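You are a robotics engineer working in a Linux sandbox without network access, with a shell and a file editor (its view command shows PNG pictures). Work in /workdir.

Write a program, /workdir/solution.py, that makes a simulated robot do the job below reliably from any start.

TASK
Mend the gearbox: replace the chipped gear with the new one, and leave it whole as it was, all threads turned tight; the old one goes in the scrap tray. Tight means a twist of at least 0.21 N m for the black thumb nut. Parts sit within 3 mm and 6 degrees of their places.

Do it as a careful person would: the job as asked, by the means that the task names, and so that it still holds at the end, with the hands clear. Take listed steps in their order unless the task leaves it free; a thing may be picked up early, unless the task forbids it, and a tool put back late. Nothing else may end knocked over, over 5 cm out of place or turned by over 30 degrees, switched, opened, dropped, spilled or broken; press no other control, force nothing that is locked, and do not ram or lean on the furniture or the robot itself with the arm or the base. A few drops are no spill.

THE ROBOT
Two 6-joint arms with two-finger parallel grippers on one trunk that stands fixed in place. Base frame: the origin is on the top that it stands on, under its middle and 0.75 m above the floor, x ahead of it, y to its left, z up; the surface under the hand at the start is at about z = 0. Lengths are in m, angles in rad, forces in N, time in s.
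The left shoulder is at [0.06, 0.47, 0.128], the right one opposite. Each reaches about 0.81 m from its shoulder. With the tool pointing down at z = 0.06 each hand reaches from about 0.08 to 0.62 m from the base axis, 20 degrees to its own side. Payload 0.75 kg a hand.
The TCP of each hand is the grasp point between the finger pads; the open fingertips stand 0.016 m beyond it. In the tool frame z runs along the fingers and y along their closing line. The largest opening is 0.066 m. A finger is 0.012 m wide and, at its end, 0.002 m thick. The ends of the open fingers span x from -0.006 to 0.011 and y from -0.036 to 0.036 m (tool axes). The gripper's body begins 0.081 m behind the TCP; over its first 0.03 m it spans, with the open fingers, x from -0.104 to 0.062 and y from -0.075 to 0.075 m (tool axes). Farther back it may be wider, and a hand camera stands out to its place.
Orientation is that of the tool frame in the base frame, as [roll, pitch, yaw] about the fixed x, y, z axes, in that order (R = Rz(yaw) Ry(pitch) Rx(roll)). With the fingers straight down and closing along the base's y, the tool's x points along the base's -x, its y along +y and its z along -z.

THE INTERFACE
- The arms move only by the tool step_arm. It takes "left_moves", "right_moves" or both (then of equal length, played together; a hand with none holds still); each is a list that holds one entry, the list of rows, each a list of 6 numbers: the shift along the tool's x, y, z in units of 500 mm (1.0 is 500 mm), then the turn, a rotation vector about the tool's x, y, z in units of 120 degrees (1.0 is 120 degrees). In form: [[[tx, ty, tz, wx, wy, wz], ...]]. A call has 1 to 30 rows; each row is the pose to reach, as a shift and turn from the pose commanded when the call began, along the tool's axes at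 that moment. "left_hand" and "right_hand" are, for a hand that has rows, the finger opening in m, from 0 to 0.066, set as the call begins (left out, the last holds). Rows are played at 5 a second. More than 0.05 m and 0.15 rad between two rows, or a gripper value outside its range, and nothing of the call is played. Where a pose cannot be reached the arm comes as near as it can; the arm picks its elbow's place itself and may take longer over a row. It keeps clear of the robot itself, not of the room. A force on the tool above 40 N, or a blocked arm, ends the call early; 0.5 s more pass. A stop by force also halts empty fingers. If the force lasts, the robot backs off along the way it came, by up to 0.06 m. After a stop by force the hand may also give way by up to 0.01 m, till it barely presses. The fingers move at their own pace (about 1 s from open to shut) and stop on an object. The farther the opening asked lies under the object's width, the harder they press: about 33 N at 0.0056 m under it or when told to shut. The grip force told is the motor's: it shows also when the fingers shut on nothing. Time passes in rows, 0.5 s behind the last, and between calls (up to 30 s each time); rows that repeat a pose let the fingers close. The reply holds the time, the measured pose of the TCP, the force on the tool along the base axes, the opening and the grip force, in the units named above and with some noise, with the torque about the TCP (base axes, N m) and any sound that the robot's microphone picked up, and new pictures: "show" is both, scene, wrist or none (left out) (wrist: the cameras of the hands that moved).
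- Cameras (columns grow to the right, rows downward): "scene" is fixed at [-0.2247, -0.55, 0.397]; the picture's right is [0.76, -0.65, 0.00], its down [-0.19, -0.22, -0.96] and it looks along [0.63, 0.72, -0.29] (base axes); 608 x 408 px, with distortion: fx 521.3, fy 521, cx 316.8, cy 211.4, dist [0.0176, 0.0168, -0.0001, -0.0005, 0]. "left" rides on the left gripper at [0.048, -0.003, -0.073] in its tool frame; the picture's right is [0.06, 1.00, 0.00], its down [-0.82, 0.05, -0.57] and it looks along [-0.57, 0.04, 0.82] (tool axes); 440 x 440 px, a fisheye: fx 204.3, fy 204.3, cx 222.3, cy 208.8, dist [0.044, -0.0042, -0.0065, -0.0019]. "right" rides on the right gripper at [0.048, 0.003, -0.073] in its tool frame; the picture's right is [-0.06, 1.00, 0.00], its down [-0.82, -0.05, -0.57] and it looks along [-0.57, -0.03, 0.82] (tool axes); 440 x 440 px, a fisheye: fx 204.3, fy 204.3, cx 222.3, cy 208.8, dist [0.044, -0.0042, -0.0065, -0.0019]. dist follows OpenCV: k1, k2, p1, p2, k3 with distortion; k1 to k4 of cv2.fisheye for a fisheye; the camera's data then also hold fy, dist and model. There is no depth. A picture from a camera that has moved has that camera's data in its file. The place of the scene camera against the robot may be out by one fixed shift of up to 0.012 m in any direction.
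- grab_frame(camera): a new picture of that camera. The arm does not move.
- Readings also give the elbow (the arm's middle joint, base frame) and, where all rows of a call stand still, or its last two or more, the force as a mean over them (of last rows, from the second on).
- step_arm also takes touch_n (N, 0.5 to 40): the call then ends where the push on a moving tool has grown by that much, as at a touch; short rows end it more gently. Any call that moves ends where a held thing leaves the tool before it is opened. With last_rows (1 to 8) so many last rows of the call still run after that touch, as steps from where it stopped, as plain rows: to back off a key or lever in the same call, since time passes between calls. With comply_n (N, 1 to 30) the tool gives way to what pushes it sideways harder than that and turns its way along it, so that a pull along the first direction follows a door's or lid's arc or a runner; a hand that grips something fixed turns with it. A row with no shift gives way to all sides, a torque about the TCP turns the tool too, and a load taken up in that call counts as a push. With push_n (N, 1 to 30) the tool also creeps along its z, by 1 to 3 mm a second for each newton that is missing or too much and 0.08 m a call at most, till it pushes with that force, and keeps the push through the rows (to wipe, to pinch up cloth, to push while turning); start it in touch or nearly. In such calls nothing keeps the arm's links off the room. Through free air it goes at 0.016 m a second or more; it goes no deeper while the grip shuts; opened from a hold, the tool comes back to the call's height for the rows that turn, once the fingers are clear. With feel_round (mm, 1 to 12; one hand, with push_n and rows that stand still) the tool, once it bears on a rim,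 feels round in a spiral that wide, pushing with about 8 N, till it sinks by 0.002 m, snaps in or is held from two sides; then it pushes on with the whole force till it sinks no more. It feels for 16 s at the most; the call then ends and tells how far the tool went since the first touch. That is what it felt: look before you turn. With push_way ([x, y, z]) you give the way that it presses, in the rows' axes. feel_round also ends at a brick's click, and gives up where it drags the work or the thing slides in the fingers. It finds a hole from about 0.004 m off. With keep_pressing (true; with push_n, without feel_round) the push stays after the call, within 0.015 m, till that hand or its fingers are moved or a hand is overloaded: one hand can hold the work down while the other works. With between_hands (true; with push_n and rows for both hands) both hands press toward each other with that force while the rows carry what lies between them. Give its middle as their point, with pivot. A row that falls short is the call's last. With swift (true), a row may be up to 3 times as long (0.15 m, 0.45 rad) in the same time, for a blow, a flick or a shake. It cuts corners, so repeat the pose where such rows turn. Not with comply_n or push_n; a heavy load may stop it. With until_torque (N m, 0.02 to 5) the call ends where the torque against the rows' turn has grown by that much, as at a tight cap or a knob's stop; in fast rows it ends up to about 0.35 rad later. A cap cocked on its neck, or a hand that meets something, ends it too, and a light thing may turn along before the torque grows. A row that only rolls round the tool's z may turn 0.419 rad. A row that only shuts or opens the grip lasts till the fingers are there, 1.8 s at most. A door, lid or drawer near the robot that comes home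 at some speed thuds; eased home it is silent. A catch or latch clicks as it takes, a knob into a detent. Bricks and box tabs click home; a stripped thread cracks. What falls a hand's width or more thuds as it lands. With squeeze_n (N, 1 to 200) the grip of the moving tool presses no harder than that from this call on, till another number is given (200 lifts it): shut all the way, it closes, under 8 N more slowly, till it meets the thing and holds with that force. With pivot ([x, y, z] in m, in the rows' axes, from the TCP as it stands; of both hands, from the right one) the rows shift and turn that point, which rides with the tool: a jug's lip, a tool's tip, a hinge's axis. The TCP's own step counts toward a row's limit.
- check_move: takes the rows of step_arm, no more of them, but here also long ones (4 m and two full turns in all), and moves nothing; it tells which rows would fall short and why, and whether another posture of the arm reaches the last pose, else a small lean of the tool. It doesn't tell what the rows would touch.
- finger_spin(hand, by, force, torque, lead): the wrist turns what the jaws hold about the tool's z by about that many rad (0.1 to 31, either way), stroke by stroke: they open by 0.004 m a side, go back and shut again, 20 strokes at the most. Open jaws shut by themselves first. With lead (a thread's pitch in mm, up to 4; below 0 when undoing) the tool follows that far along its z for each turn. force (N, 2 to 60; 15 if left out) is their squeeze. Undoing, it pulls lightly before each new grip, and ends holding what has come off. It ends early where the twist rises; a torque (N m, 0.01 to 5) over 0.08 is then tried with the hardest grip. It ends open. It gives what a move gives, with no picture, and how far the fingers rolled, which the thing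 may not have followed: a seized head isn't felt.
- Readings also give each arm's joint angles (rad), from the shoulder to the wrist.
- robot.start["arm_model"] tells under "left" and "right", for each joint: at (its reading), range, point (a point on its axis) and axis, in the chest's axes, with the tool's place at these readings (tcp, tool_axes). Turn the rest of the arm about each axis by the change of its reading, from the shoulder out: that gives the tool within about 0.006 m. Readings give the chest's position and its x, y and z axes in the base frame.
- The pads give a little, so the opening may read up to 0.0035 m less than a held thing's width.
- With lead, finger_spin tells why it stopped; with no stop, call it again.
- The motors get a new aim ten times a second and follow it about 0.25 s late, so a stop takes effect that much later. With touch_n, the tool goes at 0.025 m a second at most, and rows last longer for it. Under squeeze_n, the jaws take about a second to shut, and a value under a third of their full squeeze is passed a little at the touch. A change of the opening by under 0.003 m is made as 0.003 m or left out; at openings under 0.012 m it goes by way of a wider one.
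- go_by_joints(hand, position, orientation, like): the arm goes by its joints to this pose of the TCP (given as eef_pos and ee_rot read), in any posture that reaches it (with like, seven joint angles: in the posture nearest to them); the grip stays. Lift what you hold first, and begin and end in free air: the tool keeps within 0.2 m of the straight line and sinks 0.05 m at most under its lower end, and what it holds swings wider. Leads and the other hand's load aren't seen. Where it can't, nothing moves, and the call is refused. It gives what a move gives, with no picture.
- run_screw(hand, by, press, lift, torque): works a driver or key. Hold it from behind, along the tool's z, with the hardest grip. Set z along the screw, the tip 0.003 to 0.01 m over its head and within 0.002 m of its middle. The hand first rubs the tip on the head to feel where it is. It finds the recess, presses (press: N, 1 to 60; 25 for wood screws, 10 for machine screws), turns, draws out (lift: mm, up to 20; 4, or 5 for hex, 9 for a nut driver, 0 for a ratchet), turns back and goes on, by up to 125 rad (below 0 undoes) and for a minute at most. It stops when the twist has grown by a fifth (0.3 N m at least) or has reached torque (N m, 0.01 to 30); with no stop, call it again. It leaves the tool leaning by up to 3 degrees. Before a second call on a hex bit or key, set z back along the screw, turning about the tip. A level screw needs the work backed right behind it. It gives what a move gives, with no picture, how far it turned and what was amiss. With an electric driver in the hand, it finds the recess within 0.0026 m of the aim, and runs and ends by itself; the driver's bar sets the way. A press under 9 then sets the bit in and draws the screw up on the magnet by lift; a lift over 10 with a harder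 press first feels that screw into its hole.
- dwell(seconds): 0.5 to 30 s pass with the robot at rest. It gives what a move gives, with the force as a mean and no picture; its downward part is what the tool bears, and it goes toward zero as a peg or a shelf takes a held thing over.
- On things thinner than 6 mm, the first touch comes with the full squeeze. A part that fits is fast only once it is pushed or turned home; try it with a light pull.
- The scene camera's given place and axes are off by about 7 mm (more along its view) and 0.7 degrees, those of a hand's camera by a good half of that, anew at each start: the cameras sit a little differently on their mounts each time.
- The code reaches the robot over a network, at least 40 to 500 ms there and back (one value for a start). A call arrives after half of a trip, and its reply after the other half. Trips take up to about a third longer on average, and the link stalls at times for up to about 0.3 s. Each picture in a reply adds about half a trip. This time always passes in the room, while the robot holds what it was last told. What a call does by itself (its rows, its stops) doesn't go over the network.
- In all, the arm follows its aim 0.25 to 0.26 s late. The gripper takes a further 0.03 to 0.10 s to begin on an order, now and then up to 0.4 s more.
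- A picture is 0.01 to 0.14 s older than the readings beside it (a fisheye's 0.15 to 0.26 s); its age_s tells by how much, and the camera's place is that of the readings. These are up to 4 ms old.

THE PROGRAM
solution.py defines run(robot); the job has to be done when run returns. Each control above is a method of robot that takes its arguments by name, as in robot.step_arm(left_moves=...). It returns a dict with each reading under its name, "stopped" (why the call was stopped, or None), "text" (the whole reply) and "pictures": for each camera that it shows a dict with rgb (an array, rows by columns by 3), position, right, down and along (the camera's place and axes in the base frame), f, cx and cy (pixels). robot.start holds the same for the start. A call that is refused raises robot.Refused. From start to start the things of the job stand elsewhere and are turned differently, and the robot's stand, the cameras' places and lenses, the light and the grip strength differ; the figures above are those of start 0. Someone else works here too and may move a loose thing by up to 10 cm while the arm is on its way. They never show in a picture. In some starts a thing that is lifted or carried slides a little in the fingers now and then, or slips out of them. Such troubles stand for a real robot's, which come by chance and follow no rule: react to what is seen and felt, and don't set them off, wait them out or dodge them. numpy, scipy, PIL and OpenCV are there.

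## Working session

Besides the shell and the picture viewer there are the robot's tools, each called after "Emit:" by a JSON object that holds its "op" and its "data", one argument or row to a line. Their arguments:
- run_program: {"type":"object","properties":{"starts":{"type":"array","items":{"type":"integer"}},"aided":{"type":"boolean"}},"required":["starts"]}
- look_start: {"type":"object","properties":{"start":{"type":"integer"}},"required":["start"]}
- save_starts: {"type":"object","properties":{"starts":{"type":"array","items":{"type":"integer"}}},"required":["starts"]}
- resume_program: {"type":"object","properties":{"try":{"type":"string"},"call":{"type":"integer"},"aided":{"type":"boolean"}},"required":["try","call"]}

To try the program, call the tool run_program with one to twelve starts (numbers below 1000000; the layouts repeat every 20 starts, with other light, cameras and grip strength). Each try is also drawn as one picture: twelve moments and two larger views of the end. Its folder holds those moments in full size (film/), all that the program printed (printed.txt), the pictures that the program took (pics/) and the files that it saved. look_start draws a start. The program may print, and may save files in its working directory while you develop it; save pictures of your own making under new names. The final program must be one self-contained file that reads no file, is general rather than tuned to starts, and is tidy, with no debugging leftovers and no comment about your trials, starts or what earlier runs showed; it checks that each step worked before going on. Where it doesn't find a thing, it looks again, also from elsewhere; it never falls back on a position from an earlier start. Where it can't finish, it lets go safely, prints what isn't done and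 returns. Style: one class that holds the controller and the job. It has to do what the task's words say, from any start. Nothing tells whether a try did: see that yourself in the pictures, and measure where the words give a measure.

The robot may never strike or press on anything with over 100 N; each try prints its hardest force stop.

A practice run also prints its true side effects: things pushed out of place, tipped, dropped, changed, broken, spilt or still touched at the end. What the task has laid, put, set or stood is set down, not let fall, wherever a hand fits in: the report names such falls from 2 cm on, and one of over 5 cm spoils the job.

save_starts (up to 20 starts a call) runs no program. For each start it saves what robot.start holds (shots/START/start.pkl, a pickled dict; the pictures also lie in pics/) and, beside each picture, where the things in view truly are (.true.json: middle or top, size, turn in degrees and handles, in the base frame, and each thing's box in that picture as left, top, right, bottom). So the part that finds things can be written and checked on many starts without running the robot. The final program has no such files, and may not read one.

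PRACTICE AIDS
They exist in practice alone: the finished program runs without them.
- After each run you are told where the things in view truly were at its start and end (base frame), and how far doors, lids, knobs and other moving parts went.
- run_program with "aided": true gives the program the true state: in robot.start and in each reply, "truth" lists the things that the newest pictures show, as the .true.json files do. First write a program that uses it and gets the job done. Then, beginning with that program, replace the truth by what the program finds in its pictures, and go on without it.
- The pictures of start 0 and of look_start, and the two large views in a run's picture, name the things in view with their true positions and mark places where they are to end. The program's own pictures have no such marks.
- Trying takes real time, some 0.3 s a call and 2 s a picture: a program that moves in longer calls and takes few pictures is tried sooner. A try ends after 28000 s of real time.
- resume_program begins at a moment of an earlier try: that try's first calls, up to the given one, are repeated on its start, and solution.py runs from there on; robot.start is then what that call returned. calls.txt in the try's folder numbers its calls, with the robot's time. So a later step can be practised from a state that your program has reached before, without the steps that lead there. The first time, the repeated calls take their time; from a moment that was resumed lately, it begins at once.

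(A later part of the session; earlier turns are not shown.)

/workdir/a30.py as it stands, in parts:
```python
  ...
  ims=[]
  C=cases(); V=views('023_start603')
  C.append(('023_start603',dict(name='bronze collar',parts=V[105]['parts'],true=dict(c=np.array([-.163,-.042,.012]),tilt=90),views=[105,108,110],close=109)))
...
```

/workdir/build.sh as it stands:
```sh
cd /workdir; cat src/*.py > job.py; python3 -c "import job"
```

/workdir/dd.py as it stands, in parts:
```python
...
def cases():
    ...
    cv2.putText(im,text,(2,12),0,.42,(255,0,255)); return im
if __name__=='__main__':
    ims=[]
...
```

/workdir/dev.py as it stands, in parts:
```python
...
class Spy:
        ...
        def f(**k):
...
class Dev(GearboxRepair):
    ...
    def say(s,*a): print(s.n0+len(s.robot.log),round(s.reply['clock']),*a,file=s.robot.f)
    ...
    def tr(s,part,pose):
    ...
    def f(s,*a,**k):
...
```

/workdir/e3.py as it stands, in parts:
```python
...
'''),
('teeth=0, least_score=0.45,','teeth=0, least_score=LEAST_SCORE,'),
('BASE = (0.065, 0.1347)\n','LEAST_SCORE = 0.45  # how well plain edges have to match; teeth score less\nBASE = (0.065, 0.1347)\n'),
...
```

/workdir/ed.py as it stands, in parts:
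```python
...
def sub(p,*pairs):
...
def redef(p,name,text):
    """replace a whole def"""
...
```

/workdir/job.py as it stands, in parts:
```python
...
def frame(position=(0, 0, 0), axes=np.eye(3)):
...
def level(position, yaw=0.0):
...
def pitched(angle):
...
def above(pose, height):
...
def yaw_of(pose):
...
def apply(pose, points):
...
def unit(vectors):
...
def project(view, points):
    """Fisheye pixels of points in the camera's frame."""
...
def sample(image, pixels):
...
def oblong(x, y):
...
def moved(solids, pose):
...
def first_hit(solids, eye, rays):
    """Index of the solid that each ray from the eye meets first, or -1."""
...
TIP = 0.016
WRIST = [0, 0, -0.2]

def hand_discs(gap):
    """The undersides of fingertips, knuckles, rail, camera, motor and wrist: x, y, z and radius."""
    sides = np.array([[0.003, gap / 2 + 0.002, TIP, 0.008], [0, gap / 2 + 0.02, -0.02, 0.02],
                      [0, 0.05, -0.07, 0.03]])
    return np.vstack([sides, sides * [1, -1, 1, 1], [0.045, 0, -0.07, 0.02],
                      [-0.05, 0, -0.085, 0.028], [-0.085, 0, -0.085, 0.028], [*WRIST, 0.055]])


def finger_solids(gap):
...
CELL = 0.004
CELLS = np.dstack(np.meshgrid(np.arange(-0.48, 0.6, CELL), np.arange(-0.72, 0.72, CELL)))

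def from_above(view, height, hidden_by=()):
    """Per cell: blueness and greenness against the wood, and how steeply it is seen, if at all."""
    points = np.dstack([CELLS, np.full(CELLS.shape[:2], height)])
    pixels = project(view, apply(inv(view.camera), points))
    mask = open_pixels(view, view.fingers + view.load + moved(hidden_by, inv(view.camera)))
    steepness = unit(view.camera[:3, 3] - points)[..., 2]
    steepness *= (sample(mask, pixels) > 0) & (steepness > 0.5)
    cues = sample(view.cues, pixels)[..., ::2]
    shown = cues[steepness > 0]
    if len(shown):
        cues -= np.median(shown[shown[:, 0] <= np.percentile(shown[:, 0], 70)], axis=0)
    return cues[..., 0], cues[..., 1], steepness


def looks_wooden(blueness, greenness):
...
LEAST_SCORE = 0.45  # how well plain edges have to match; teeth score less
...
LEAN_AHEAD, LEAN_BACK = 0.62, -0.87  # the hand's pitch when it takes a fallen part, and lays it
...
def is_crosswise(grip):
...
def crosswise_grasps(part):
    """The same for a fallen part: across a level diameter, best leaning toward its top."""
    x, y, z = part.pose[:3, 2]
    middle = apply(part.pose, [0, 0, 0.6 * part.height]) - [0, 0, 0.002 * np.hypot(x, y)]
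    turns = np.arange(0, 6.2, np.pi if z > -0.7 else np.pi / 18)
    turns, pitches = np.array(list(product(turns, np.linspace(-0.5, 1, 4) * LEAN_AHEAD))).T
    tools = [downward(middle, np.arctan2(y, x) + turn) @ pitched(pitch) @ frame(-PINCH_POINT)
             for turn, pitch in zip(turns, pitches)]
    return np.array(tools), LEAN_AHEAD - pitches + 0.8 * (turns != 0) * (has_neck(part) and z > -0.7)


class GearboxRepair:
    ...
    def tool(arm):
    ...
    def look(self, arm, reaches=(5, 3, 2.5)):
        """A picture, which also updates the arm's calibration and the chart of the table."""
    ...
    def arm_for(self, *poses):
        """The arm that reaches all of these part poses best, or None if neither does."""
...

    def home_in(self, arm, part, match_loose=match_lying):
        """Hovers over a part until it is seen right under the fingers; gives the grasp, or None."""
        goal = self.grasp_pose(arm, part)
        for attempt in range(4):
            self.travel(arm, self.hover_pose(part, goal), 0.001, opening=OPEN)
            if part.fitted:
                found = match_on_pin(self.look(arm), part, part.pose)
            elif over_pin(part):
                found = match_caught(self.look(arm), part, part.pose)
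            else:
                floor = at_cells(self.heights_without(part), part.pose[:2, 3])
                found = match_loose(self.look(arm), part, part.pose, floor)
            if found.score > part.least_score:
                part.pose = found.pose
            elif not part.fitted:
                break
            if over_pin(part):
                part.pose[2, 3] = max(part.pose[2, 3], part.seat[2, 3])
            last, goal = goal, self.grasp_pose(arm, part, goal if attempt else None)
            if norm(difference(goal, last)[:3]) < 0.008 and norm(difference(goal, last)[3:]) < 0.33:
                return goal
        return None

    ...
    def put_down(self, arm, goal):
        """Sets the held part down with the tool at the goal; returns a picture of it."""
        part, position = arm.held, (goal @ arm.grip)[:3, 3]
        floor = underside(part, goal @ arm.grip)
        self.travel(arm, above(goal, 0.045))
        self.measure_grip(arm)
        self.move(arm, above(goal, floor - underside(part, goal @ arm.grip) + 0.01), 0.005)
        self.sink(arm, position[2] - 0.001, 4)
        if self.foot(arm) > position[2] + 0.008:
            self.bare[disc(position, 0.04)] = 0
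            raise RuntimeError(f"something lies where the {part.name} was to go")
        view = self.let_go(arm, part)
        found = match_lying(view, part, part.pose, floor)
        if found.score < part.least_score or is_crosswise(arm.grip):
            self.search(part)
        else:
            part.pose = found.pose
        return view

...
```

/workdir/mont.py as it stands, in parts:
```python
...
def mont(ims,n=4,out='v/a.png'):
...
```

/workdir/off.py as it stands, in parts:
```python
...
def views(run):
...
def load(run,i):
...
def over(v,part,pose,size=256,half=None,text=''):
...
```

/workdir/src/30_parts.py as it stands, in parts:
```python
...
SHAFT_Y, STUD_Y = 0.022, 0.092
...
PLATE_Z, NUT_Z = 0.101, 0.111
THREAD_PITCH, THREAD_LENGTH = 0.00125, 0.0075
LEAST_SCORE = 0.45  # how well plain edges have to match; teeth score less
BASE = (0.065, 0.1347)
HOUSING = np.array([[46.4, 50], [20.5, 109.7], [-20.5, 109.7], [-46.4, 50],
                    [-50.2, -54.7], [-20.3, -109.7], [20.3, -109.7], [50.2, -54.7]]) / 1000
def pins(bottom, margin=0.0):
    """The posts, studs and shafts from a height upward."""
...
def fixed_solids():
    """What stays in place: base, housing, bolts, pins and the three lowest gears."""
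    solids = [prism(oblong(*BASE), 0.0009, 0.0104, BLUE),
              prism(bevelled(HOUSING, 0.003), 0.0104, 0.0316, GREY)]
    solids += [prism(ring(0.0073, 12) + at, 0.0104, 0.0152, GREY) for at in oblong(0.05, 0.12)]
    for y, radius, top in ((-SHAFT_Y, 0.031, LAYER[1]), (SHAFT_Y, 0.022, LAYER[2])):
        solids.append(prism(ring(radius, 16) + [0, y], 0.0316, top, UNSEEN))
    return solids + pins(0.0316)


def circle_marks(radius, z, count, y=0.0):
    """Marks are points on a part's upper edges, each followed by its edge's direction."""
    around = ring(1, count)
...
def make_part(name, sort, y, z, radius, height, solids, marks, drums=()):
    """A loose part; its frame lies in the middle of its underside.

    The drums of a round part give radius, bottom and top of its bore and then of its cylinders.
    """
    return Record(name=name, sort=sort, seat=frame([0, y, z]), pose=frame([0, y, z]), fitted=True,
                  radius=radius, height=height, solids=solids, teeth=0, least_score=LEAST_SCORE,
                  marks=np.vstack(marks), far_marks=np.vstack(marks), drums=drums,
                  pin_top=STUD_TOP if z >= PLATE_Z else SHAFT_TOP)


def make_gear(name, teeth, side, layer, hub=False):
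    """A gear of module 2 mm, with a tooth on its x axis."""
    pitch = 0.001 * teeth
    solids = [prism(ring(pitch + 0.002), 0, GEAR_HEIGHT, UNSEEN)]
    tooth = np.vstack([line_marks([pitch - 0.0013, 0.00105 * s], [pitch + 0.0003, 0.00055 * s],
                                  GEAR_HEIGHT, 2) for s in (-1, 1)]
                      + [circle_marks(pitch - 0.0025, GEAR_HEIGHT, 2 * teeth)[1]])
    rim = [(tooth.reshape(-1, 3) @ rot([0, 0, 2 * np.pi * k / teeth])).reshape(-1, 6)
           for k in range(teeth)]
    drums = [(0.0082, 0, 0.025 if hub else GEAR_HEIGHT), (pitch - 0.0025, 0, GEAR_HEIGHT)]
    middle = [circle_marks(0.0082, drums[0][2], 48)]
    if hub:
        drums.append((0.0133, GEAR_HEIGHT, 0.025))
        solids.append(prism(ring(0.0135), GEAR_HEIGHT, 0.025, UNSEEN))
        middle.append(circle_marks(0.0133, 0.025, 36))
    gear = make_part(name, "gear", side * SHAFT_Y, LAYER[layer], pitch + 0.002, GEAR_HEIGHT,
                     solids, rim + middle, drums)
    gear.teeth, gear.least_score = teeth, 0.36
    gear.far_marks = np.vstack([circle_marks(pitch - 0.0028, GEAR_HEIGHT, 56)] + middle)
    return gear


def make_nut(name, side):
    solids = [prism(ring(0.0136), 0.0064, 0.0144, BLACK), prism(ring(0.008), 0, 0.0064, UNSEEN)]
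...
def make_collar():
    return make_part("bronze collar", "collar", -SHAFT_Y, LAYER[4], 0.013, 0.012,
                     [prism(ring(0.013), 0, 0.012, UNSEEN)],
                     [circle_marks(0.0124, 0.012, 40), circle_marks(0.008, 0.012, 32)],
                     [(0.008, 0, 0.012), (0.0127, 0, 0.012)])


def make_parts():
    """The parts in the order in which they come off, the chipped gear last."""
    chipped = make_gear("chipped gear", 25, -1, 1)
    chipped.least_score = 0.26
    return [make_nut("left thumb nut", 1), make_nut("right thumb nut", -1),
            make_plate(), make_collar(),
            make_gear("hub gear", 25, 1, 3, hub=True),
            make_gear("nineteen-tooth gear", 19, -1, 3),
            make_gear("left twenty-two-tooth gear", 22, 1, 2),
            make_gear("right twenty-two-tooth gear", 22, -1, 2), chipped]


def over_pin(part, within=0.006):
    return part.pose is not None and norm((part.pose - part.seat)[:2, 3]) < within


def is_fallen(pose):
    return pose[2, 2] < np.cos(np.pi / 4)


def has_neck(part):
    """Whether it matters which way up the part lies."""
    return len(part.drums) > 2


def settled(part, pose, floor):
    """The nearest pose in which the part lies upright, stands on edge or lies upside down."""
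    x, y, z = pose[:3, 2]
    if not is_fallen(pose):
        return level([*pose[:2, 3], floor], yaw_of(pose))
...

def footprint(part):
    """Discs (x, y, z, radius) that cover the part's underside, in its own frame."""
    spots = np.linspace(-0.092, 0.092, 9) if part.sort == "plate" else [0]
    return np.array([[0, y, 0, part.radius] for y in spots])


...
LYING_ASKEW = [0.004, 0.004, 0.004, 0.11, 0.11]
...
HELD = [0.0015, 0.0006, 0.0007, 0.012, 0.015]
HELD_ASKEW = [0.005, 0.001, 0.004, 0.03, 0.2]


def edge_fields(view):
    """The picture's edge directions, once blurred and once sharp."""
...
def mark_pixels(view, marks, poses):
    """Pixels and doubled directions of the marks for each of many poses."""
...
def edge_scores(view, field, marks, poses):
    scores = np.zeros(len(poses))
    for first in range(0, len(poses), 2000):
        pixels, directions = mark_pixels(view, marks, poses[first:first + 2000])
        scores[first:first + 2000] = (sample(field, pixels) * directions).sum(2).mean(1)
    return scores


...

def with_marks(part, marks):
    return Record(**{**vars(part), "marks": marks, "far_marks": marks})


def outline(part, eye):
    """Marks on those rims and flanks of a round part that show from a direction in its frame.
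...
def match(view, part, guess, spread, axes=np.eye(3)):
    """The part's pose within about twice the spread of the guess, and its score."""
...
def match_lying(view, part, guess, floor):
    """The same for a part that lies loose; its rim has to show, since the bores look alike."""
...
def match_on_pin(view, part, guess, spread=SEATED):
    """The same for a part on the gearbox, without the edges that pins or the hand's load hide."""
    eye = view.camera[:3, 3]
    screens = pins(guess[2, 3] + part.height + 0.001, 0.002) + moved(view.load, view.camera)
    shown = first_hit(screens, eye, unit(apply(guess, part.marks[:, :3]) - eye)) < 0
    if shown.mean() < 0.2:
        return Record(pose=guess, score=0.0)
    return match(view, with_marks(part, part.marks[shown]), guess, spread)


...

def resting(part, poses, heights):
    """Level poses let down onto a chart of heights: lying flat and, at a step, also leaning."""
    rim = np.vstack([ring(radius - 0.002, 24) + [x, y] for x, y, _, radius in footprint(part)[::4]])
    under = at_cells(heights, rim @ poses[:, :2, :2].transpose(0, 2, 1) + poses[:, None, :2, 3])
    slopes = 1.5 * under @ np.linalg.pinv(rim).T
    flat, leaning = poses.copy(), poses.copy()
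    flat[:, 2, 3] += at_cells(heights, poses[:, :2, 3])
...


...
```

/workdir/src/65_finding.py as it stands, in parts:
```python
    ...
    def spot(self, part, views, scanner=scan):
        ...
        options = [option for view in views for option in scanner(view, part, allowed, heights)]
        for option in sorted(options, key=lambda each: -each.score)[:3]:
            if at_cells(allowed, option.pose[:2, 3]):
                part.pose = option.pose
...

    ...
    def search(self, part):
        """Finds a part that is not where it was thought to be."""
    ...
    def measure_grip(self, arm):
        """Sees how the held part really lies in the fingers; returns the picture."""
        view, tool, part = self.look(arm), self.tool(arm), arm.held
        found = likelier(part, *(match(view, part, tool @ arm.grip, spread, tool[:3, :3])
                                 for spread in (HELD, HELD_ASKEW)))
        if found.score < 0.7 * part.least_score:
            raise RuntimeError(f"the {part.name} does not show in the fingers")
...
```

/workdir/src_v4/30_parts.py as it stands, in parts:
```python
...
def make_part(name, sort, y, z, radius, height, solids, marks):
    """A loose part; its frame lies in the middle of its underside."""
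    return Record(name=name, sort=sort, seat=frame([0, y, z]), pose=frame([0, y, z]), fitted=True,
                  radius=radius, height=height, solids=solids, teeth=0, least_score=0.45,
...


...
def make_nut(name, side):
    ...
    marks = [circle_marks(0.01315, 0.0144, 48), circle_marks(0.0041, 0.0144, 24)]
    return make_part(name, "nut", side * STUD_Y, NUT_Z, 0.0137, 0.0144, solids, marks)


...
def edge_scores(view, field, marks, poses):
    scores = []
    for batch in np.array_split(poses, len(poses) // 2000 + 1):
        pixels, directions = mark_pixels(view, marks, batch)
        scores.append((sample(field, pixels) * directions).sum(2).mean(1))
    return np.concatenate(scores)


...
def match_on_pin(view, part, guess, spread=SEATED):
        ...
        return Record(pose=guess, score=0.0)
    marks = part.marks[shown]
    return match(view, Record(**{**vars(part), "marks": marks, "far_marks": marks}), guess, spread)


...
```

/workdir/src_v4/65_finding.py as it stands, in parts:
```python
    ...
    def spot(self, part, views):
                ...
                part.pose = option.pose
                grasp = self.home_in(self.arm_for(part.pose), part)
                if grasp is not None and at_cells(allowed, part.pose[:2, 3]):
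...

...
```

View /workdir/v/a.png

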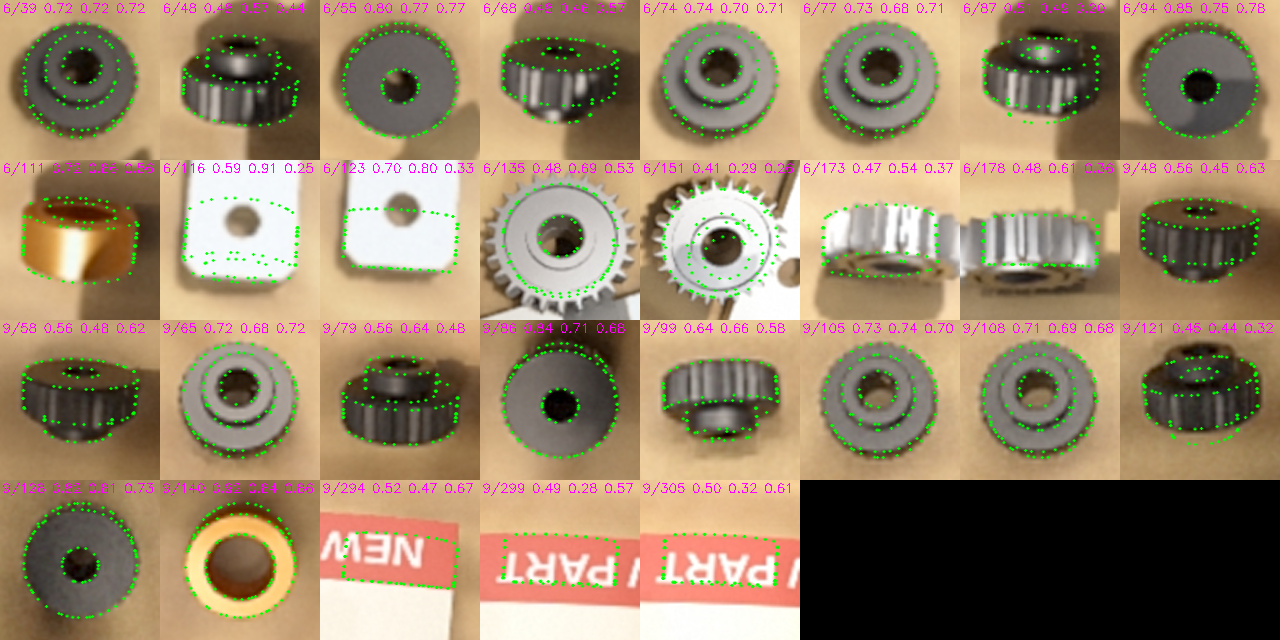

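```bash
cd /workdir; cp src_v4/30_parts.py src/30_parts.py; cp src_v4/65_finding.py src/65_finding.py; cat > e4.py <<'EOF'
from ed import *
sub('20',
('def from_above(view, height, hidden_by=()):','def from_above(view, height, hidden_by=(), cells=CELLS):'),
('np.dstack([CELLS, np.full(CELLS.shape[:2], height)])','np.dstack([cells, np.full(cells.shape[:2], height)])'))
redef('20','hand_discs','''
def hand_discs(gap):
    """Sections of fingertips, knuckles, rail, camera, motor and wrist: x, y, z and radius."""
    sides = np.array([[0.003, gap / 2 + 0.002, TIP, 0.008], [0, gap / 2 + 0.02, -0.02, 0.02],
                      [0, 0.05, -0.07, 0.03], [0, 0.05, -0.11, 0.03]])
    return np.vstack([sides, sides * [1, -1, 1, 1], [0.045, 0, -0.07, 0.02], [-0.05, 0, -0.085, 0.028],
                      [-0.085, 0, -0.085, 0.028], [-0.08, 0, -0.115, 0.028], [*WRIST, 0.055]])
''')
sub('30',
('''    return solids + pins(0.0316)



''','''    return solids + pins(0.0316)


'''),
('''    """A loose part; its frame lies in the middle of its underside."""
''','''    """A loose part; its frame lies in the middle of its underside.

    It has under_marks if it matters which way is up, and side_tilts at which it can lie on its side.
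    """
'''),
('''far_marks=np.vstack(marks),
''','''far_marks=np.vstack(marks), under_marks=None,
                  side_tilts=[] if sort == "plate" else [np.pi / 2],
'''),
('''GEAR_HEIGHT, 56)] + middle)
''','''GEAR_HEIGHT, 56)] + middle)
    if hub:
        gear.under_marks = np.vstack(rim + middle[:1]) * [1, 1, 0, 1, 1, 0]
        gear.side_tilts.append(2.38)
'''),
('''    return make_part(name, "nut", side * STUD_Y, NUT_Z, 0.0137, 0.0144, solids, marks)
''','''    nut = make_part(name, "nut", side * STUD_Y, NUT_Z, 0.0137, 0.0144, solids, marks)
    nut.under_marks = np.vstack([circle_marks(0.0134, 0.0064, 48), circle_marks(0.0082, 0, 48),
                                 circle_marks(0.0043, 0, 16)])
    return nut
'''),
('''def footprint(part):''','''def is_fallen(pose):
    return pose[2, 2] < np.cos(np.pi / 4)


def is_upside_down(pose):
    return pose[2, 2] < -np.cos(np.pi / 6)


def underside(part, pose):
    return min(np.vstack(solid[:2])[:, 2].min() for solid in moved(part.solids, pose))


def footprint(part):'''),
('''def over_pin(part''','''def with_marks(part, marks):
    return Record(**{**vars(part), "marks": marks, "far_marks": marks})


def over_pin(part'''),
('''    marks = part.marks[shown]
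    return match(view, Record(**{**vars(part), "marks": marks, "far_marks": marks}), guess, spread)
''','''    return match(view, with_marks(part, part.marks[shown]), guess, spread)
'''),
('''    scores = []
    for batch in np.array_split(poses, len(poses) // 2000 + 1):
        pixels, directions = mark_pixels(view, marks, batch)
        scores.append((sample(field, pixels) * directions).sum(2).mean(1))
    return np.concatenate(scores)
''','''    scores = np.zeros(len(poses))
    for first in range(0, len(poses), 2000):
        pixels, directions = mark_pixels(view, marks, poses[first:first + 2000])
        scores[first:first + 2000] = (sample(field, pixels) * directions).sum(2).mean(1)
    return scores
'''),
('''def resting(part, poses, heights):''','''def match_on_side(view, part, spot):
    """The pose near a spot in which the part, lying on its side, best covers what is not wood."""
    cells = spot + np.dstack(np.meshgrid(*[np.arange(-32, 33) * part.radius / 13] * 2))
    blueness, greenness, steepness = from_above(view, part.radius, cells=cells)
    odd = np.float32(~looks_wooden(blueness, greenness) & (steepness > 0))
    eye, brush, options = view.camera[:3, 3], cv2.getStructuringElement(cv2.MORPH_ELLIPSE, (11, 11)), []
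    odd = cv2.morphologyEx(odd, cv2.MORPH_CLOSE, brush)
    rays = unit(np.c_[cells.reshape(-1, 2), np.full(odd.size, part.radius)] - eye)
    for tilt, yaw in product(part.side_tilts, np.arange(48) * np.pi / 24):
        pose = level([*spot, 0], yaw) @ pitched(tilt) @ frame([0, 0, -part.height / 2])
        pose = above(pose, -underside(part, pose))
        shape = np.float32(first_hit(moved(part.solids, pose), eye, rays) >= 0).reshape(odd.shape)
        kernel = (2 * shape - cv2.dilate(shape, brush)) / shape.sum()
        _, cover, _, (column, row) = cv2.minMaxLoc(cv2.filter2D(odd, -1, kernel, borderType=0))
        options.append(Record(pose=frame([*(cells[row, column] - spot), 0]) @ pose,
                              score=part.least_score * cover / LEAST_COVER))
    return max(options, key=lambda option: option.score)


def match_any_way(view, part, guess, floor):
    """The pose of a part that has fallen near the guess: upright, upside down or on its side."""
    spot = apply(guess, [0, 0, part.height / 2])[:2]
    turn = frame([0, 0, -underside(part, pitched(np.pi))]) @ pitched(np.pi)
    if is_fallen(guess):
        guess = guess @ turn if is_upside_down(guess) else frame([*spot, floor])
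    best = match_lying(view, part, guess, floor)
    if part.under_marks is not None:
        marks = np.c_[apply(turn, part.under_marks[:, :3]), part.under_marks[:, 3:] @ turn[:3, :3]]
        found = match_lying(view, with_marks(part, marks), guess, floor)
        if found.score > best.score * (0.72 if part.sort == "nut" else 1):  # a nut's neck is faint
            best = Record(pose=found.pose @ turn, score=found.score)
    if part.side_tilts:
        best = max(best, match_on_side(view, part, spot), key=lambda option: option.score)
    return best


def spread_over(spots, poses):
    """Each of the poses shifted to each of the spots on the table."""
    poses = np.tile(poses, (len(spots), 1, 1, 1))
    poses[..., :2, 3] += spots[:, None]
    return poses.reshape(-1, 4, 4)


def resting(part, poses, heights):'''),
('''HELD_ASKEW = [0.005, 0.001, 0.004, 0.03, 0.2]
''','''HELD_ASKEW = [0.005, 0.001, 0.004, 0.03, 0.2]
LEAST_COVER = 0.65  # how well a silhouette has to fit
'''))
redef('30','scan','''
def best_apart(poses, scores):
    """The three best poses that do not lie next to a better one."""
    poses, best = poses[np.argsort(-scores)], []
    while len(poses) and len(best) < 3:
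        best.append(poses[0])
        poses = poses[norm((poses - poses[0])[:, :2, 3], axis=1) > 0.012]
    return best


def scan(view, part, allowed, heights):
    """The likeliest poses of a part that lies on one of the allowed cells, seen from afar."""
    blueness, greenness, steepness = from_above(view, part.height)
    allowed, shapes = allowed & (steepness > 0.68), [level([x, y, 0]) for x, y in oblong(1, 1) * CELL / 4]
    if part.sort == "plate":
        allowed &= cv2.blur(1.0 * looks_wooden(blueness, greenness), (7, 7)) < 0.3
        shapes = [level([0, 0, 0], yaw_of(part.pose) + turn) for turn in np.arange(-1.56, 1.57, 0.04)]
    poses = resting(part, spread_over(CELLS[allowed], above(np.array(shapes), 0.001)), heights)
    poses = poses[(unit(view.camera[:3, 3] - poses[:, :3, 3]) * poses[:, :3, 2]).sum(1) > 0.55]
    field = sum(view.fields) / 2
    for pose in best_apart(poses, edge_scores(view, field, part.far_marks[::2], poses)):
        found = match(view, part, pose, LYING_ASKEW)
        found.score = (found.score + edge_scores(view, field, part.far_marks, found.pose[None])[0]) / 2
        if found.score > 0.25:
            yield found


def scan_on_side(view, part, allowed):
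    """The same for a part that lies on its side, with wood around it."""
    blueness, greenness, steepness = from_above(view, part.radius)
    odd, allowed = 1.0 - looks_wooden(blueness, greenness), allowed & (steepness > 0.68)
    middle, around = (cv2.GaussianBlur(odd, (0, 0), size * part.radius / CELL) for size in (0.4, 1.2))
    for pose in best_apart(spread_over(CELLS[allowed], [np.eye(4)]), (middle - around)[allowed]):
        found = match_on_side(view, part, pose[:2, 3])
        if found.score > 0.8 * part.least_score:
            yield found
''')
sub('65',
('''        for option in sorted(options, key=lambda each: -each.score)[:3]:
            if option.score > 0.5 and at_cells''','''        if last is not None and part.side_tilts:
            options += [option for view in views for option in scan_on_side(view, part, allowed & (heights == 0))]
        for option in sorted(options, key=lambda each: -each.score)[:3]:
            if at_cells'''),
('self.home_in(self.arm_for(part.pose), part)','self.home_in(self.arm_for(part.pose), part, match_any_way)'),
('''        view, tool, part = self.look(arm), self.tool(arm), arm.held
''','''        view, tool, part = self.look(arm), self.tool(arm), arm.held
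        if is_crosswise(arm.grip):
            return view
'''))
sub('50',('np.pi if z > -0.7 else np.pi / 18','np.pi / 18 if is_upside_down(part.pose) else np.pi'),
('''    return np.array(tools), LEAN_AHEAD - pitches + 0.8 * (turns != 0) * (has_neck(part) and z > -0.7)
''','''    wrong_way = (turns != 0) * np.hypot(x, y) * (part.under_marks is not None)
    return np.array(tools), LEAN_AHEAD - pitches + 0.8 * wrong_way
'''),('x, y, z = part.pose[:3, 2]','x, y = part.pose[:2, 2]'))
sub('70',('''        found = match_lying(view, part, part.pose, floor)
        if found.score < part.least_score or is_crosswise(arm.grip):
            self.search(part)
        else:
            part.pose = found.pose
''','''        found = match_lying(view, part, part.pose, floor)
        if is_crosswise(arm.grip) or found.score < part.least_score:
            self.search(part)
        else:
            part.pose = found.pose
'''))
EOF
python3 e4.py && ./build.sh && cat > a31.py <<'EOF'
"""overlay of match_any_way on the last view before each FOUND"""
from off import *
import sys,re
ims=[]
def draw(v,p,pose,text):
    P=np.vstack([np.vstack(s[:2]) for s in p.solids]); return over(v,with_marks(p,np.c_[P,P]),pose,160,text=text)
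for run in sys.argv[1:]:
    V=views(run); P={p.name:p for p in make_parts()+[make_gear('new gear',25,-1,1)]}
    for l in open(f'runs/{run}/log.txt'):
        m=re.match(r'(\d+) \d+ XXX FOUND (.*) axis',l)
        if m:
            i=max(k for k,d in enumerate(V) if d['n']<=int(m[1]))
            if i+1>=len(V): continue
            v=load(run,i); p=P[m[2]]; pose=dict((a,b) for a,b,_ in V[i+1]['parts'])[p.name]
            S=[]; a,b=job.match_lying,job.match_on_side
            job.match_lying=lambda *x:(S.append(a(*x)),S[-1])[1]; job.match_on_side=lambda *x:(S.append(b(*x)),S[-1])[1]
            t0=time.time(); f=job.match_any_way(v,p,pose,0); job.match_lying,job.match_on_side=a,b
            ims.append(draw(v,p,f.pose,'%s/%d '%(run[-1],i)+' '.join('%d'%(100*s.score) for s in S)+' t%d'%np.degrees(np.arccos(f.pose[2,2].clip(-1,1)))))
print(time.time()-t0)
mont(ims,8)
EOF
python3 a31.py 024_start706 024_start709
```

```text
0.6519978046417236
```

View /workdir/v/a.png

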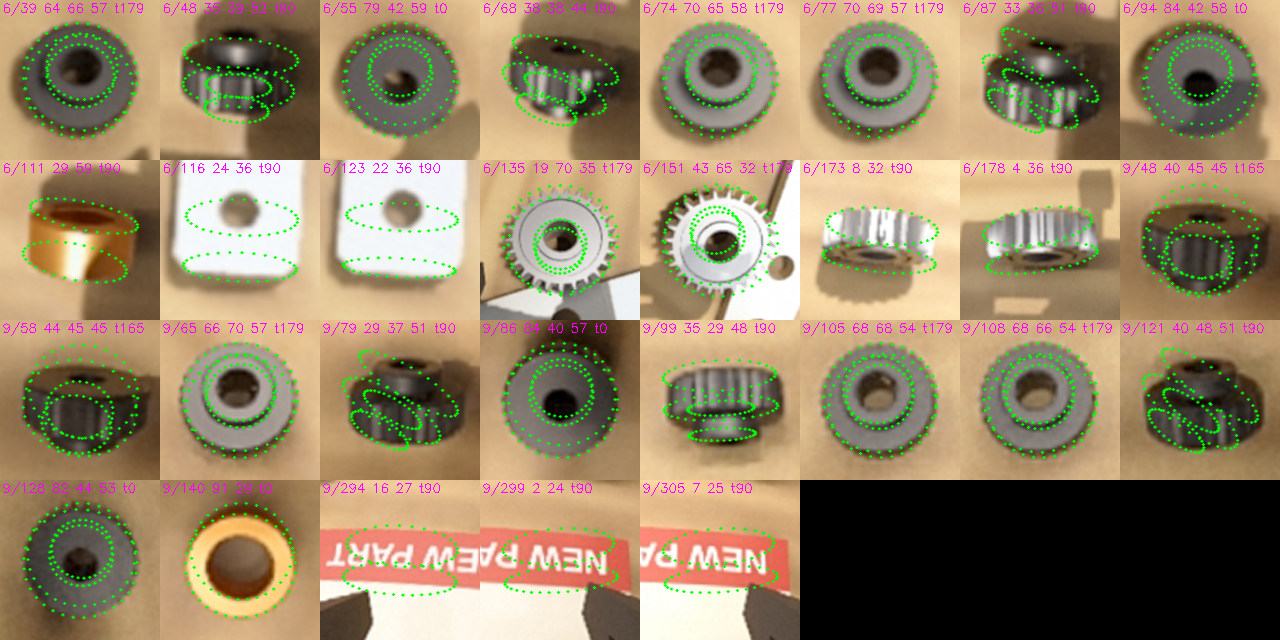

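```bash
cd /workdir && cat > a32.py <<'EOF'
from dd import *
import re
def side(view, part, spot, w=.3):
    cells = spot + np.dstack(np.meshgrid(*[np.arange(-36, 37) * part.radius / 16] * 2))
    points = np.dstack([cells, np.full(cells.shape[:2], part.radius)])
    pixels = project(view, apply(inv(view.camera), points))
    blueness, greenness, steepness = from_above(view, part.radius, cells=cells)
    light=sample(view.cues,pixels)[...,1]; light-=np.median(light)
    odd = np.float32((~looks_wooden(blueness, greenness)|(light<-.7)) & (steepness > 0))
    field = edge_fields(Record(rgb=sample(view.rgb, pixels), open=steepness > 0))[1]
    eye, brush, options = view.camera[:3, 3], cv2.getStructuringElement(cv2.MORPH_ELLIPSE, (13, 13)), []
    odd = cv2.morphologyEx(odd, cv2.MORPH_CLOSE, brush)
    rays = unit(points - eye).reshape(-1,3)
    for tilt, yaw in product(part.side_tilts, np.arange(48) * np.pi / 24):
        pose = level([*spot, 0], yaw) @ pitched(tilt) @ frame([0, 0, -part.height / 2])
        pose = above(pose, -underside(part, pose))
        shape = np.float32(first_hit(moved(part.solids, pose), eye, rays) >= 0).reshape(odd.shape)
        dy, dx = np.gradient(cv2.GaussianBlur(shape, (0, 0), 1))
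        k=np.dstack([dy * dy - dx * dx, -2 * dx * dy])/(dx*dx+dy*dy).sum()
        edge=sum(cv2.filter2D(field[...,c],-1,k[...,c],borderType=0) for c in (0,1))
        cover = cv2.filter2D(odd, -1, (2 * shape - cv2.dilate(shape, brush)) / shape.sum(), borderType=0)
        _, sc, _, (column, row) = cv2.minMaxLoc((1-w)*edge+w*cover)
        options.append(Record(pose=frame([*(cells[row, column] - spot), 0]) @ pose,score=sc,e=edge[row,column],c=cover[row,column]))
    b=max(options, key=lambda option: option.score); b.back=max([o.score for o in options if o.pose[:2,2]@b.pose[:2,2]<0]); b.odd=odd
    return b
def draw(v,p,pose,text):
    P=np.vstack([np.vstack(s[:2]) for s in p.solids]); return over(v,with_marks(p,np.c_[P,P]),pose,160,text=text)
def data():
    if os.path.exists('side.pkl'): return pickle.load(open('side.pkl','rb'))
    D=[]
    for run in ('024_start706','024_start709'):
        V=views(run)
        for l in open(f'runs/{run}/log.txt'):
            m=re.match(r'(\d+) \d+ XXX FOUND (.*) axis',l)
            if m:
                i=max(k for k,d in enumerate(V) if d['n']<=int(m[1]))
                if i+1<len(V): D.append((load(run,i),m[2],apply(dict((a,b) for a,b,_ in V[i+1]['parts'])[m[2]],[0,0,.007])[:2]))
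    for i in (105,108,109,113): D.append((load('023_start603',i),'bronze collar',np.array([-.163,-.042])))
    for run,r in cases():
        t=r['true']
        if t and 'nut' in r['name'] and t['tilt']==90 and 'close' in r:
            for i in (r['views'][1],r['close']): D.append((load(run,i),r['name'],t['c'][:2]))
    V=views('024_start709'); c=np.array([-.044,.296,.018])
    I=[i for i,d in enumerate(V) if 700<d['n']<900 and d['held'] is None and unit(apply(inv(d['camera']),c))[2]>.93 and norm(d['camera'][:3,3]-c)<.27]
    for i in I[:1]+I[1::3][:4]: D.append((load('024_start709',i),'hub gear',c[:2]))
    pickle.dump(D,open('side.pkl','wb')); return D
P={p.name:p for p in make_parts()}
if __name__=='__main__':
    ims=[]
    for v,n,c in data():
        f=side(v,P[n],c); ims.append(draw(v,P[n],f.pose,'%d e%d c%d b%d'%tuple(100*x for x in (f.score,f.e,f.c,f.back))))
    mont(ims,9)
EOF
python3 a32.py
```

```text
(no output)
```

View /workdir/v/a.png

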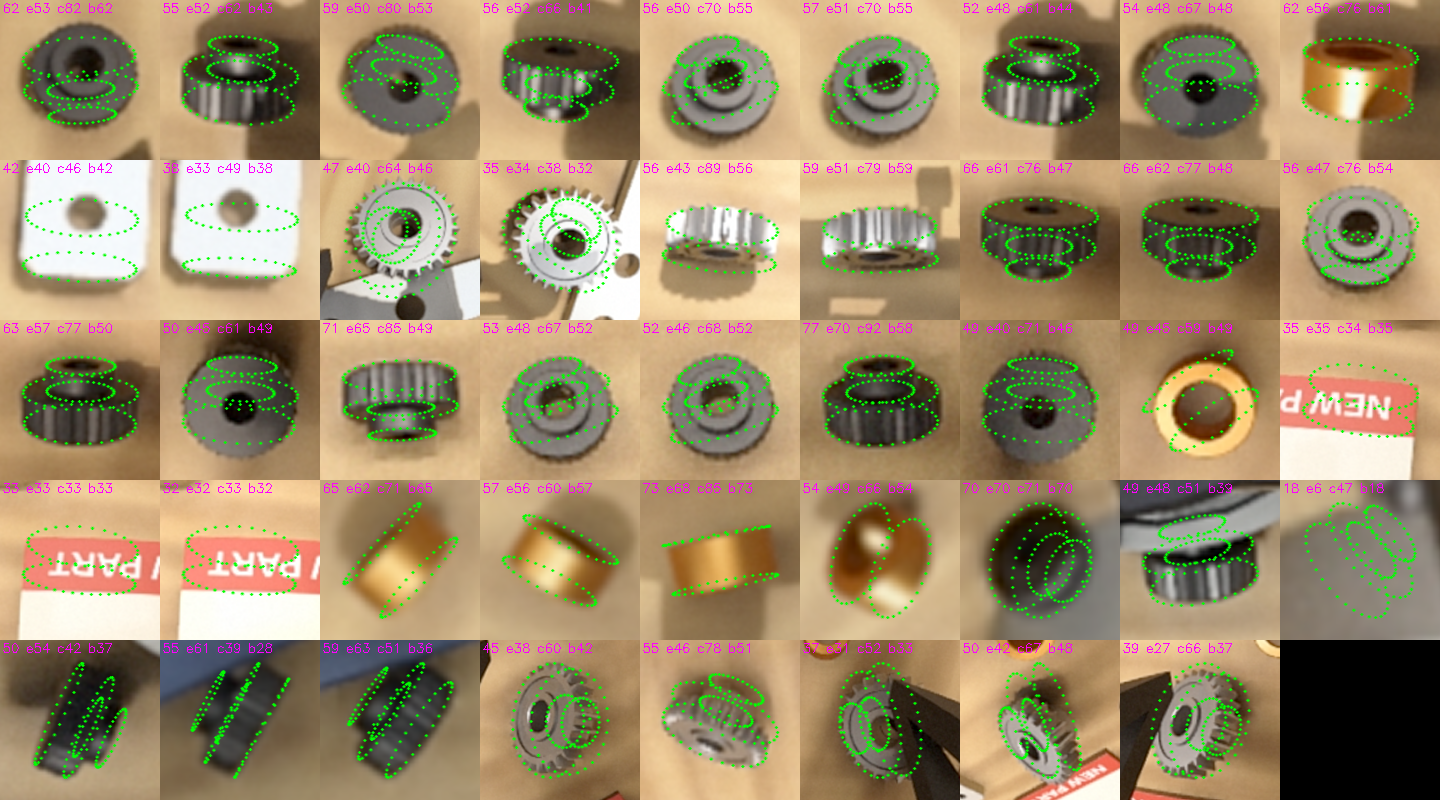

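```bash
cd /workdir && cat > e5.py <<'EOF'
from ed import *
redef('30','match_on_side','''
def match_on_side(view, part, spot):
    """The pose near a spot in which the part, lying on its side, best stands out from the wood."""
    cells = spot + np.dstack(np.meshgrid(*[np.arange(-36, 37) * part.radius / 16] * 2))
    points, eye = np.insert(cells, 2, part.radius, axis=2), view.camera[:3, 3]
    rgb = sample(view.rgb, project(view, apply(inv(view.camera), points)))
    blueness, greenness, steepness = from_above(view, part.radius, cells=cells)
    odd = ~looks_wooden(blueness, greenness) | (rgb.mean(2) + 6 < np.median(rgb.mean(2)) / 2)
    brush = cv2.getStructuringElement(cv2.MORPH_ELLIPSE, (13, 13))
    cues = [*cv2.split(edge_fields(Record(rgb=rgb, open=steepness > 0))[1]),
            cv2.morphologyEx(np.float32(odd & (steepness > 0)), cv2.MORPH_CLOSE, brush)]
    options = []
    for tilt, yaw in product(part.side_tilts, np.arange(48) * np.pi / 24):
        pose = level([*spot, 0], yaw) @ pitched(tilt) @ frame([0, 0, -part.height / 2])
        pose = above(pose, -underside(part, pose))
        hits = first_hit(moved(part.solids, pose), eye, unit(points - eye).reshape(-1, 3))
        shape = np.float32(hits >= 0).reshape(odd.shape)
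        dy, dx = np.gradient(cv2.GaussianBlur(shape, (0, 0), 1))
        kernels = [*np.array([dy * dy - dx * dx, -2 * dx * dy]) * 0.7 / (dx * dx + dy * dy).sum(),
                   (2 * shape - cv2.dilate(shape, brush)) * 0.3 / shape.sum()]
        _, score, _, (column, row) = cv2.minMaxLoc(
            sum(cv2.filter2D(cue, -1, kernel, borderType=0) for cue, kernel in zip(cues, kernels)))
        options.append(Record(pose=frame([*(cells[row, column] - spot), 0]) @ pose,
                              score=score * part.least_score / LEAST_SCORE))
    return max(options, key=lambda option: option.score)
''')
sub('30',('LEAST_COVER = 0.65  # how well a silhouette has to fit\n',''),
('teeth=0, least_score=0.45,','teeth=0, least_score=LEAST_SCORE,'),
('BASE = (0.065, 0.1347)\n','LEAST_SCORE = 0.45  # how well plain edges have to match; teeth score less\nBASE = (0.065, 0.1347)\n'),
('''    if part.side_tilts:
        best = max(best, match_on_side(view, part, spot), key=lambda option: option.score)
''','''    if part.side_tilts and best.score < 1.22 * part.least_score:
        found = match_on_side(view, part, spot)
        if found.score > part.least_score:
            best = found
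'''),
('''        if found.score > 0.8 * part.least_score:
            yield found
''','''        if found.score > 0.9 * part.least_score:
            yield Record(pose=frame(apply(found.pose, [0, 0, part.height / 2]) * [1, 1, 0]), score=found.score)
'''),
('''"""The same for a part that lies on its side, with wood around it."""''','''"""Upright poses at the spots where the part seems to lie on its side, with wood around it."""'''))
sub('20',('np.dstack([cells, np.full(cells.shape[:2], height)])','np.insert(cells, 2, height, axis=2)'))
sub('70',('def home_in(self, arm, part, match_loose=match_lying):','def home_in(self, arm, part, lost=False):'),
('''                found = match_loose(self''','''                match_loose = match_any_way if lost or is_fallen(part.pose) else match_lying
                found = match_loose(self'''))
sub('65',('part, match_any_way)','part, lost=True)'))
EOF
python3 e5.py && ./build.sh && cat >> dev.py <<'EOF'
_side=job.match_on_side
def _s(view,part,spot):
    f=_side(view,part,spot)
    if CUR and f.score>.3: s=CUR[0]; s.say('  side',view.id,part.name[:12],'%.2f'%f.score,'at',f.pose[:3,3]*1e3,'axis',f.pose[:3,2],s.tr(part,f.pose))
    return f
job.match_on_side=_s
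EOF
python3 a31.py 024_start706
```

```text
0.7944958209991455
```

Emit:
{"op": "run_program", "data": {
  "starts": [706,709,711,712],
  "aided": true
}}

```text
start 706: the program ran to its end; ended at 1842 s after 819 calls; force stops 0; side effects: none; picture: runs/025_start706/film.png
truly, at the start (base frame, m): twenty-eight-tooth gear middle [0.34, 0.098, 0.043], turned 96.0 degrees; sixteen-tooth gear middle [0.34, 0.142, 0.043], turned -90.0 degrees; new gear middle [0.465, 0.114, 0.007], turned -118.0 degrees; nineteen-tooth gear middle [0.34, 0.142, 0.056], turned -90.0 degrees; twenty-two-tooth gear middle [0.34, 0.098, 0.069], turned 98.0 degrees; twenty-two-tooth gear middle [0.34, 0.142, 0.069], turned -90.0 degrees; nineteen-tooth gear middle [0.34, 0.098, 0.082], turned 99.0 degrees; hub gear middle [0.34, 0.142, 0.088], turned -90.0 degrees; end plate middle [0.34, 0.12, 0.106], turned -90.0 degrees; black thumb nut middle [0.34, 0.212, 0.118], turned -90.0 degrees; black thumb nut middle [0.34, 0.028, 0.118], turned -90.0 degrees; chipped gear middle [0.34, 0.098, 0.056], turned 97.0 degrees; scrap tray top [0.362, -0.224, 0.004], turned -115.0 degrees; scrap tray middle [0.362, -0.224, 0.016], turned -115.0 degrees; leaflet middle [0.621, 0.079, 0.133], turned -92.0 degrees; packing card middle [0.41, 0.38, 0.003], turned -87.0 degrees
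truly, at the end (base frame, m):

start 709: the program ran to its end; ended at 2017 s after 811 calls; force stops 0; side effects: none; picture: runs/025_start709/film.png
truly, at the start (base frame, m): twenty-eight-tooth gear middle [0.29, -0.002, 0.043], turned 96.0 degrees; sixteen-tooth gear middle [0.29, 0.042, 0.043], turned -90.0 degrees; new gear middle [0.464, 0.286, 0.007], turned -129.0 degrees; nineteen-tooth gear middle [0.29, 0.042, 0.056], turned -90.0 degrees; twenty-two-tooth gear middle [0.29, -0.002, 0.069], turned 98.0 degrees; twenty-two-tooth gear middle [0.29, 0.042, 0.069], turned -90.0 degrees; nineteen-tooth gear middle [0.29, -0.002, 0.082], turned 99.0 degrees; hub gear middle [0.29, 0.042, 0.088], turned -90.0 degrees; bronze collar middle [0.29, -0.002, 0.095], turned -90.0 degrees; end plate middle [0.29, 0.02, 0.106], turned -90.0 degrees; black thumb nut middle [0.29, 0.112, 0.118], turned -90.0 degrees; black thumb nut middle [0.29, -0.072, 0.118], turned -90.0 degrees; chipped gear middle [0.29, -0.002, 0.056], turned 97.0 degrees; scrap tray top [0.366, -0.236, 0.004], turned -77.0 degrees; scrap tray middle [0.366, -0.236, 0.016], turned -77.0 degrees; packing card middle [0.36, 0.28, 0.003], turned -87.0 degrees
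truly, at the end (base frame, m):

start 711: the program ran to its end; ended at 2286 s after 1023 calls; force stops 0; side effects: none; picture: runs/025_start711/film.png
truly, at the start (base frame, m): twenty-eight-tooth gear middle [0.24, 0.098, 0.043], turned 96.0 degrees; sixteen-tooth gear middle [0.24, 0.142, 0.043], turned -90.0 degrees; new gear middle [0.299, 0.41, 0.013], turned -151.0 degrees; nineteen-tooth gear middle [0.24, 0.142, 0.056], turned -90.0 degrees; twenty-two-tooth gear middle [0.24, 0.098, 0.069], turned 98.0 degrees; twenty-two-tooth gear middle [0.24, 0.142, 0.069], turned -90.0 degrees; nineteen-tooth gear middle [0.24, 0.098, 0.082], turned 99.0 degrees; hub gear middle [0.24, 0.142, 0.088], turned -90.0 degrees; end plate middle [0.24, 0.12, 0.106], turned -90.0 degrees; black thumb nut middle [0.24, 0.212, 0.118], turned -90.0 degrees; black thumb nut middle [0.24, 0.028, 0.118], turned -90.0 degrees; chipped gear middle [0.24, 0.098, 0.056], turned 97.0 degrees; scrap tray top [0.258, -0.229, 0.004], turned -120.0 degrees; leaflet middle [0.528, 0.145, 0.133], turned -93.0 degrees; scrap tray middle [0.258, -0.229, 0.016], turned -120.0 degrees; packing card middle [0.297, 0.368, 0.003], turned -107.0 degrees
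truly, at the end (base frame, m): twenty-eight-tooth gear middle [0.24, 0.098, 0.043], turned 96.0 degrees; sixteen-tooth gear middle [0.24, 0.142, 0.043], turned -90.0 degrees; new gear middle [0.299, 0.409, 0.013], turned -151.0 degrees; nineteen-tooth gear middle [0.24, 0.142, 0.056], turned -90.0 degrees; twenty-two-tooth gear middle [0.24, 0.098, 0.069], turned 98.0 degrees; twenty-two-tooth gear middle [0.24, 0.142, 0.069], turned -90.0 degrees; nineteen-tooth gear middle [0.136, 0.273, 0.007], turned -85.0 degrees; bronze collar middle [0.198, 0.309, 0.006], turned 142.0 degrees; end plate middle [0.058, 0.19, 0.005], turned -90.0 degrees; black thumb nut middle [0.128, 0.152, 0.008], turned 166.0 degrees; black thumb nut middle [0.13, 0.223, 0.008], turned 135.0 degrees; chipped gear middle [0.24, 0.098, 0.056], turned 97.0 degrees; scrap tray top [0.258, -0.229, 0.004], turned -120.0 degrees; packing card middle [0.297, 0.368, 0.003], turned -107.0 degrees; scrap tray middle [0.258, -0.229, 0.016], turned -120.0 degrees; leaflet middle [0.528, 0.145, 0.133], turned -93.0 degrees

start 712: the program ran to its end; ended at 1694 s after 842 calls; force stops 0; side effects: none; picture: runs/025_start712/film.png
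truly, at the start (base frame, m): twenty-eight-tooth gear middle [0.24, -0.002, 0.043], turned 96.0 degrees; sixteen-tooth gear middle [0.24, 0.042, 0.043], turned -90.0 degrees; new gear middle [0.451, 0.339, 0.007], turned -136.0 degrees; nineteen-tooth gear middle [0.24, 0.042, 0.056], turned -90.0 degrees; twenty-two-tooth gear middle [0.24, -0.002, 0.069], turned 98.0 degrees; twenty-two-tooth gear middle [0.24, 0.042, 0.069], turned -90.0 degrees; nineteen-tooth gear middle [0.24, -0.002, 0.082], turned 99.0 degrees; hub gear middle [0.24, 0.042, 0.088], turned -90.0 degrees; end plate middle [0.24, 0.02, 0.106], turned -90.0 degrees; black thumb nut middle [0.24, 0.112, 0.118], turned -90.0 degrees; black thumb nut middle [0.24, -0.072, 0.118], turned -90.0 degrees; chipped gear middle [0.24, -0.002, 0.056], turned 97.0 degrees; scrap tray top [0.201, -0.328, 0.004], turned -122.0 degrees; leaflet middle [0.521, -0.039, 0.133], turned -100.0 degrees; scrap tray middle [0.201, -0.328, 0.016], turned -122.0 degrees; packing card middle [0.31, 0.28, 0.003], turned -87.0 degrees
truly, at the end (base frame, m): twenty-eight-tooth gear middle [0.24, -0.002, 0.043], turned 96.0 degrees; sixteen-tooth gear middle [0.24, 0.042, 0.043], turned -90.0 degrees; new gear middle [0.451, 0.339, 0.007], turned -136.0 degrees; nineteen-tooth gear middle [0.24, 0.042, 0.056], turned -90.0 degrees; twenty-two-tooth gear middle [0.24, -0.002, 0.069], turned 98.0 degrees; twenty-two-tooth gear middle [0.24, 0.042, 0.069], turned -90.0 degrees; nineteen-tooth gear middle [0.248, 0.367, 0.007], turned -59.0 degrees; hub gear middle [0.313, 0.497, 0.013], turned -133.0 degrees; bronze collar middle [0.269, 0.44, 0.006], turned -97.0 degrees; end plate middle [0.121, 0.219, 0.005], turned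 -150.0 degrees; black thumb nut middle [0.128, 0.142, 0.008], turned -167.0 degrees; black thumb nut middle [0.255, -0.169, 0.008], turned 36.0 degrees; chipped gear middle [0.24, -0.002, 0.056], turned 97.0 degrees; scrap tray top [0.201, -0.328, 0.004], turned -122.0 degrees; packing card middle [0.31, 0.28, 0.003], turned -87.0 degrees; scrap tray middle [0.201, -0.328, 0.016], turned -122.0 degrees
```

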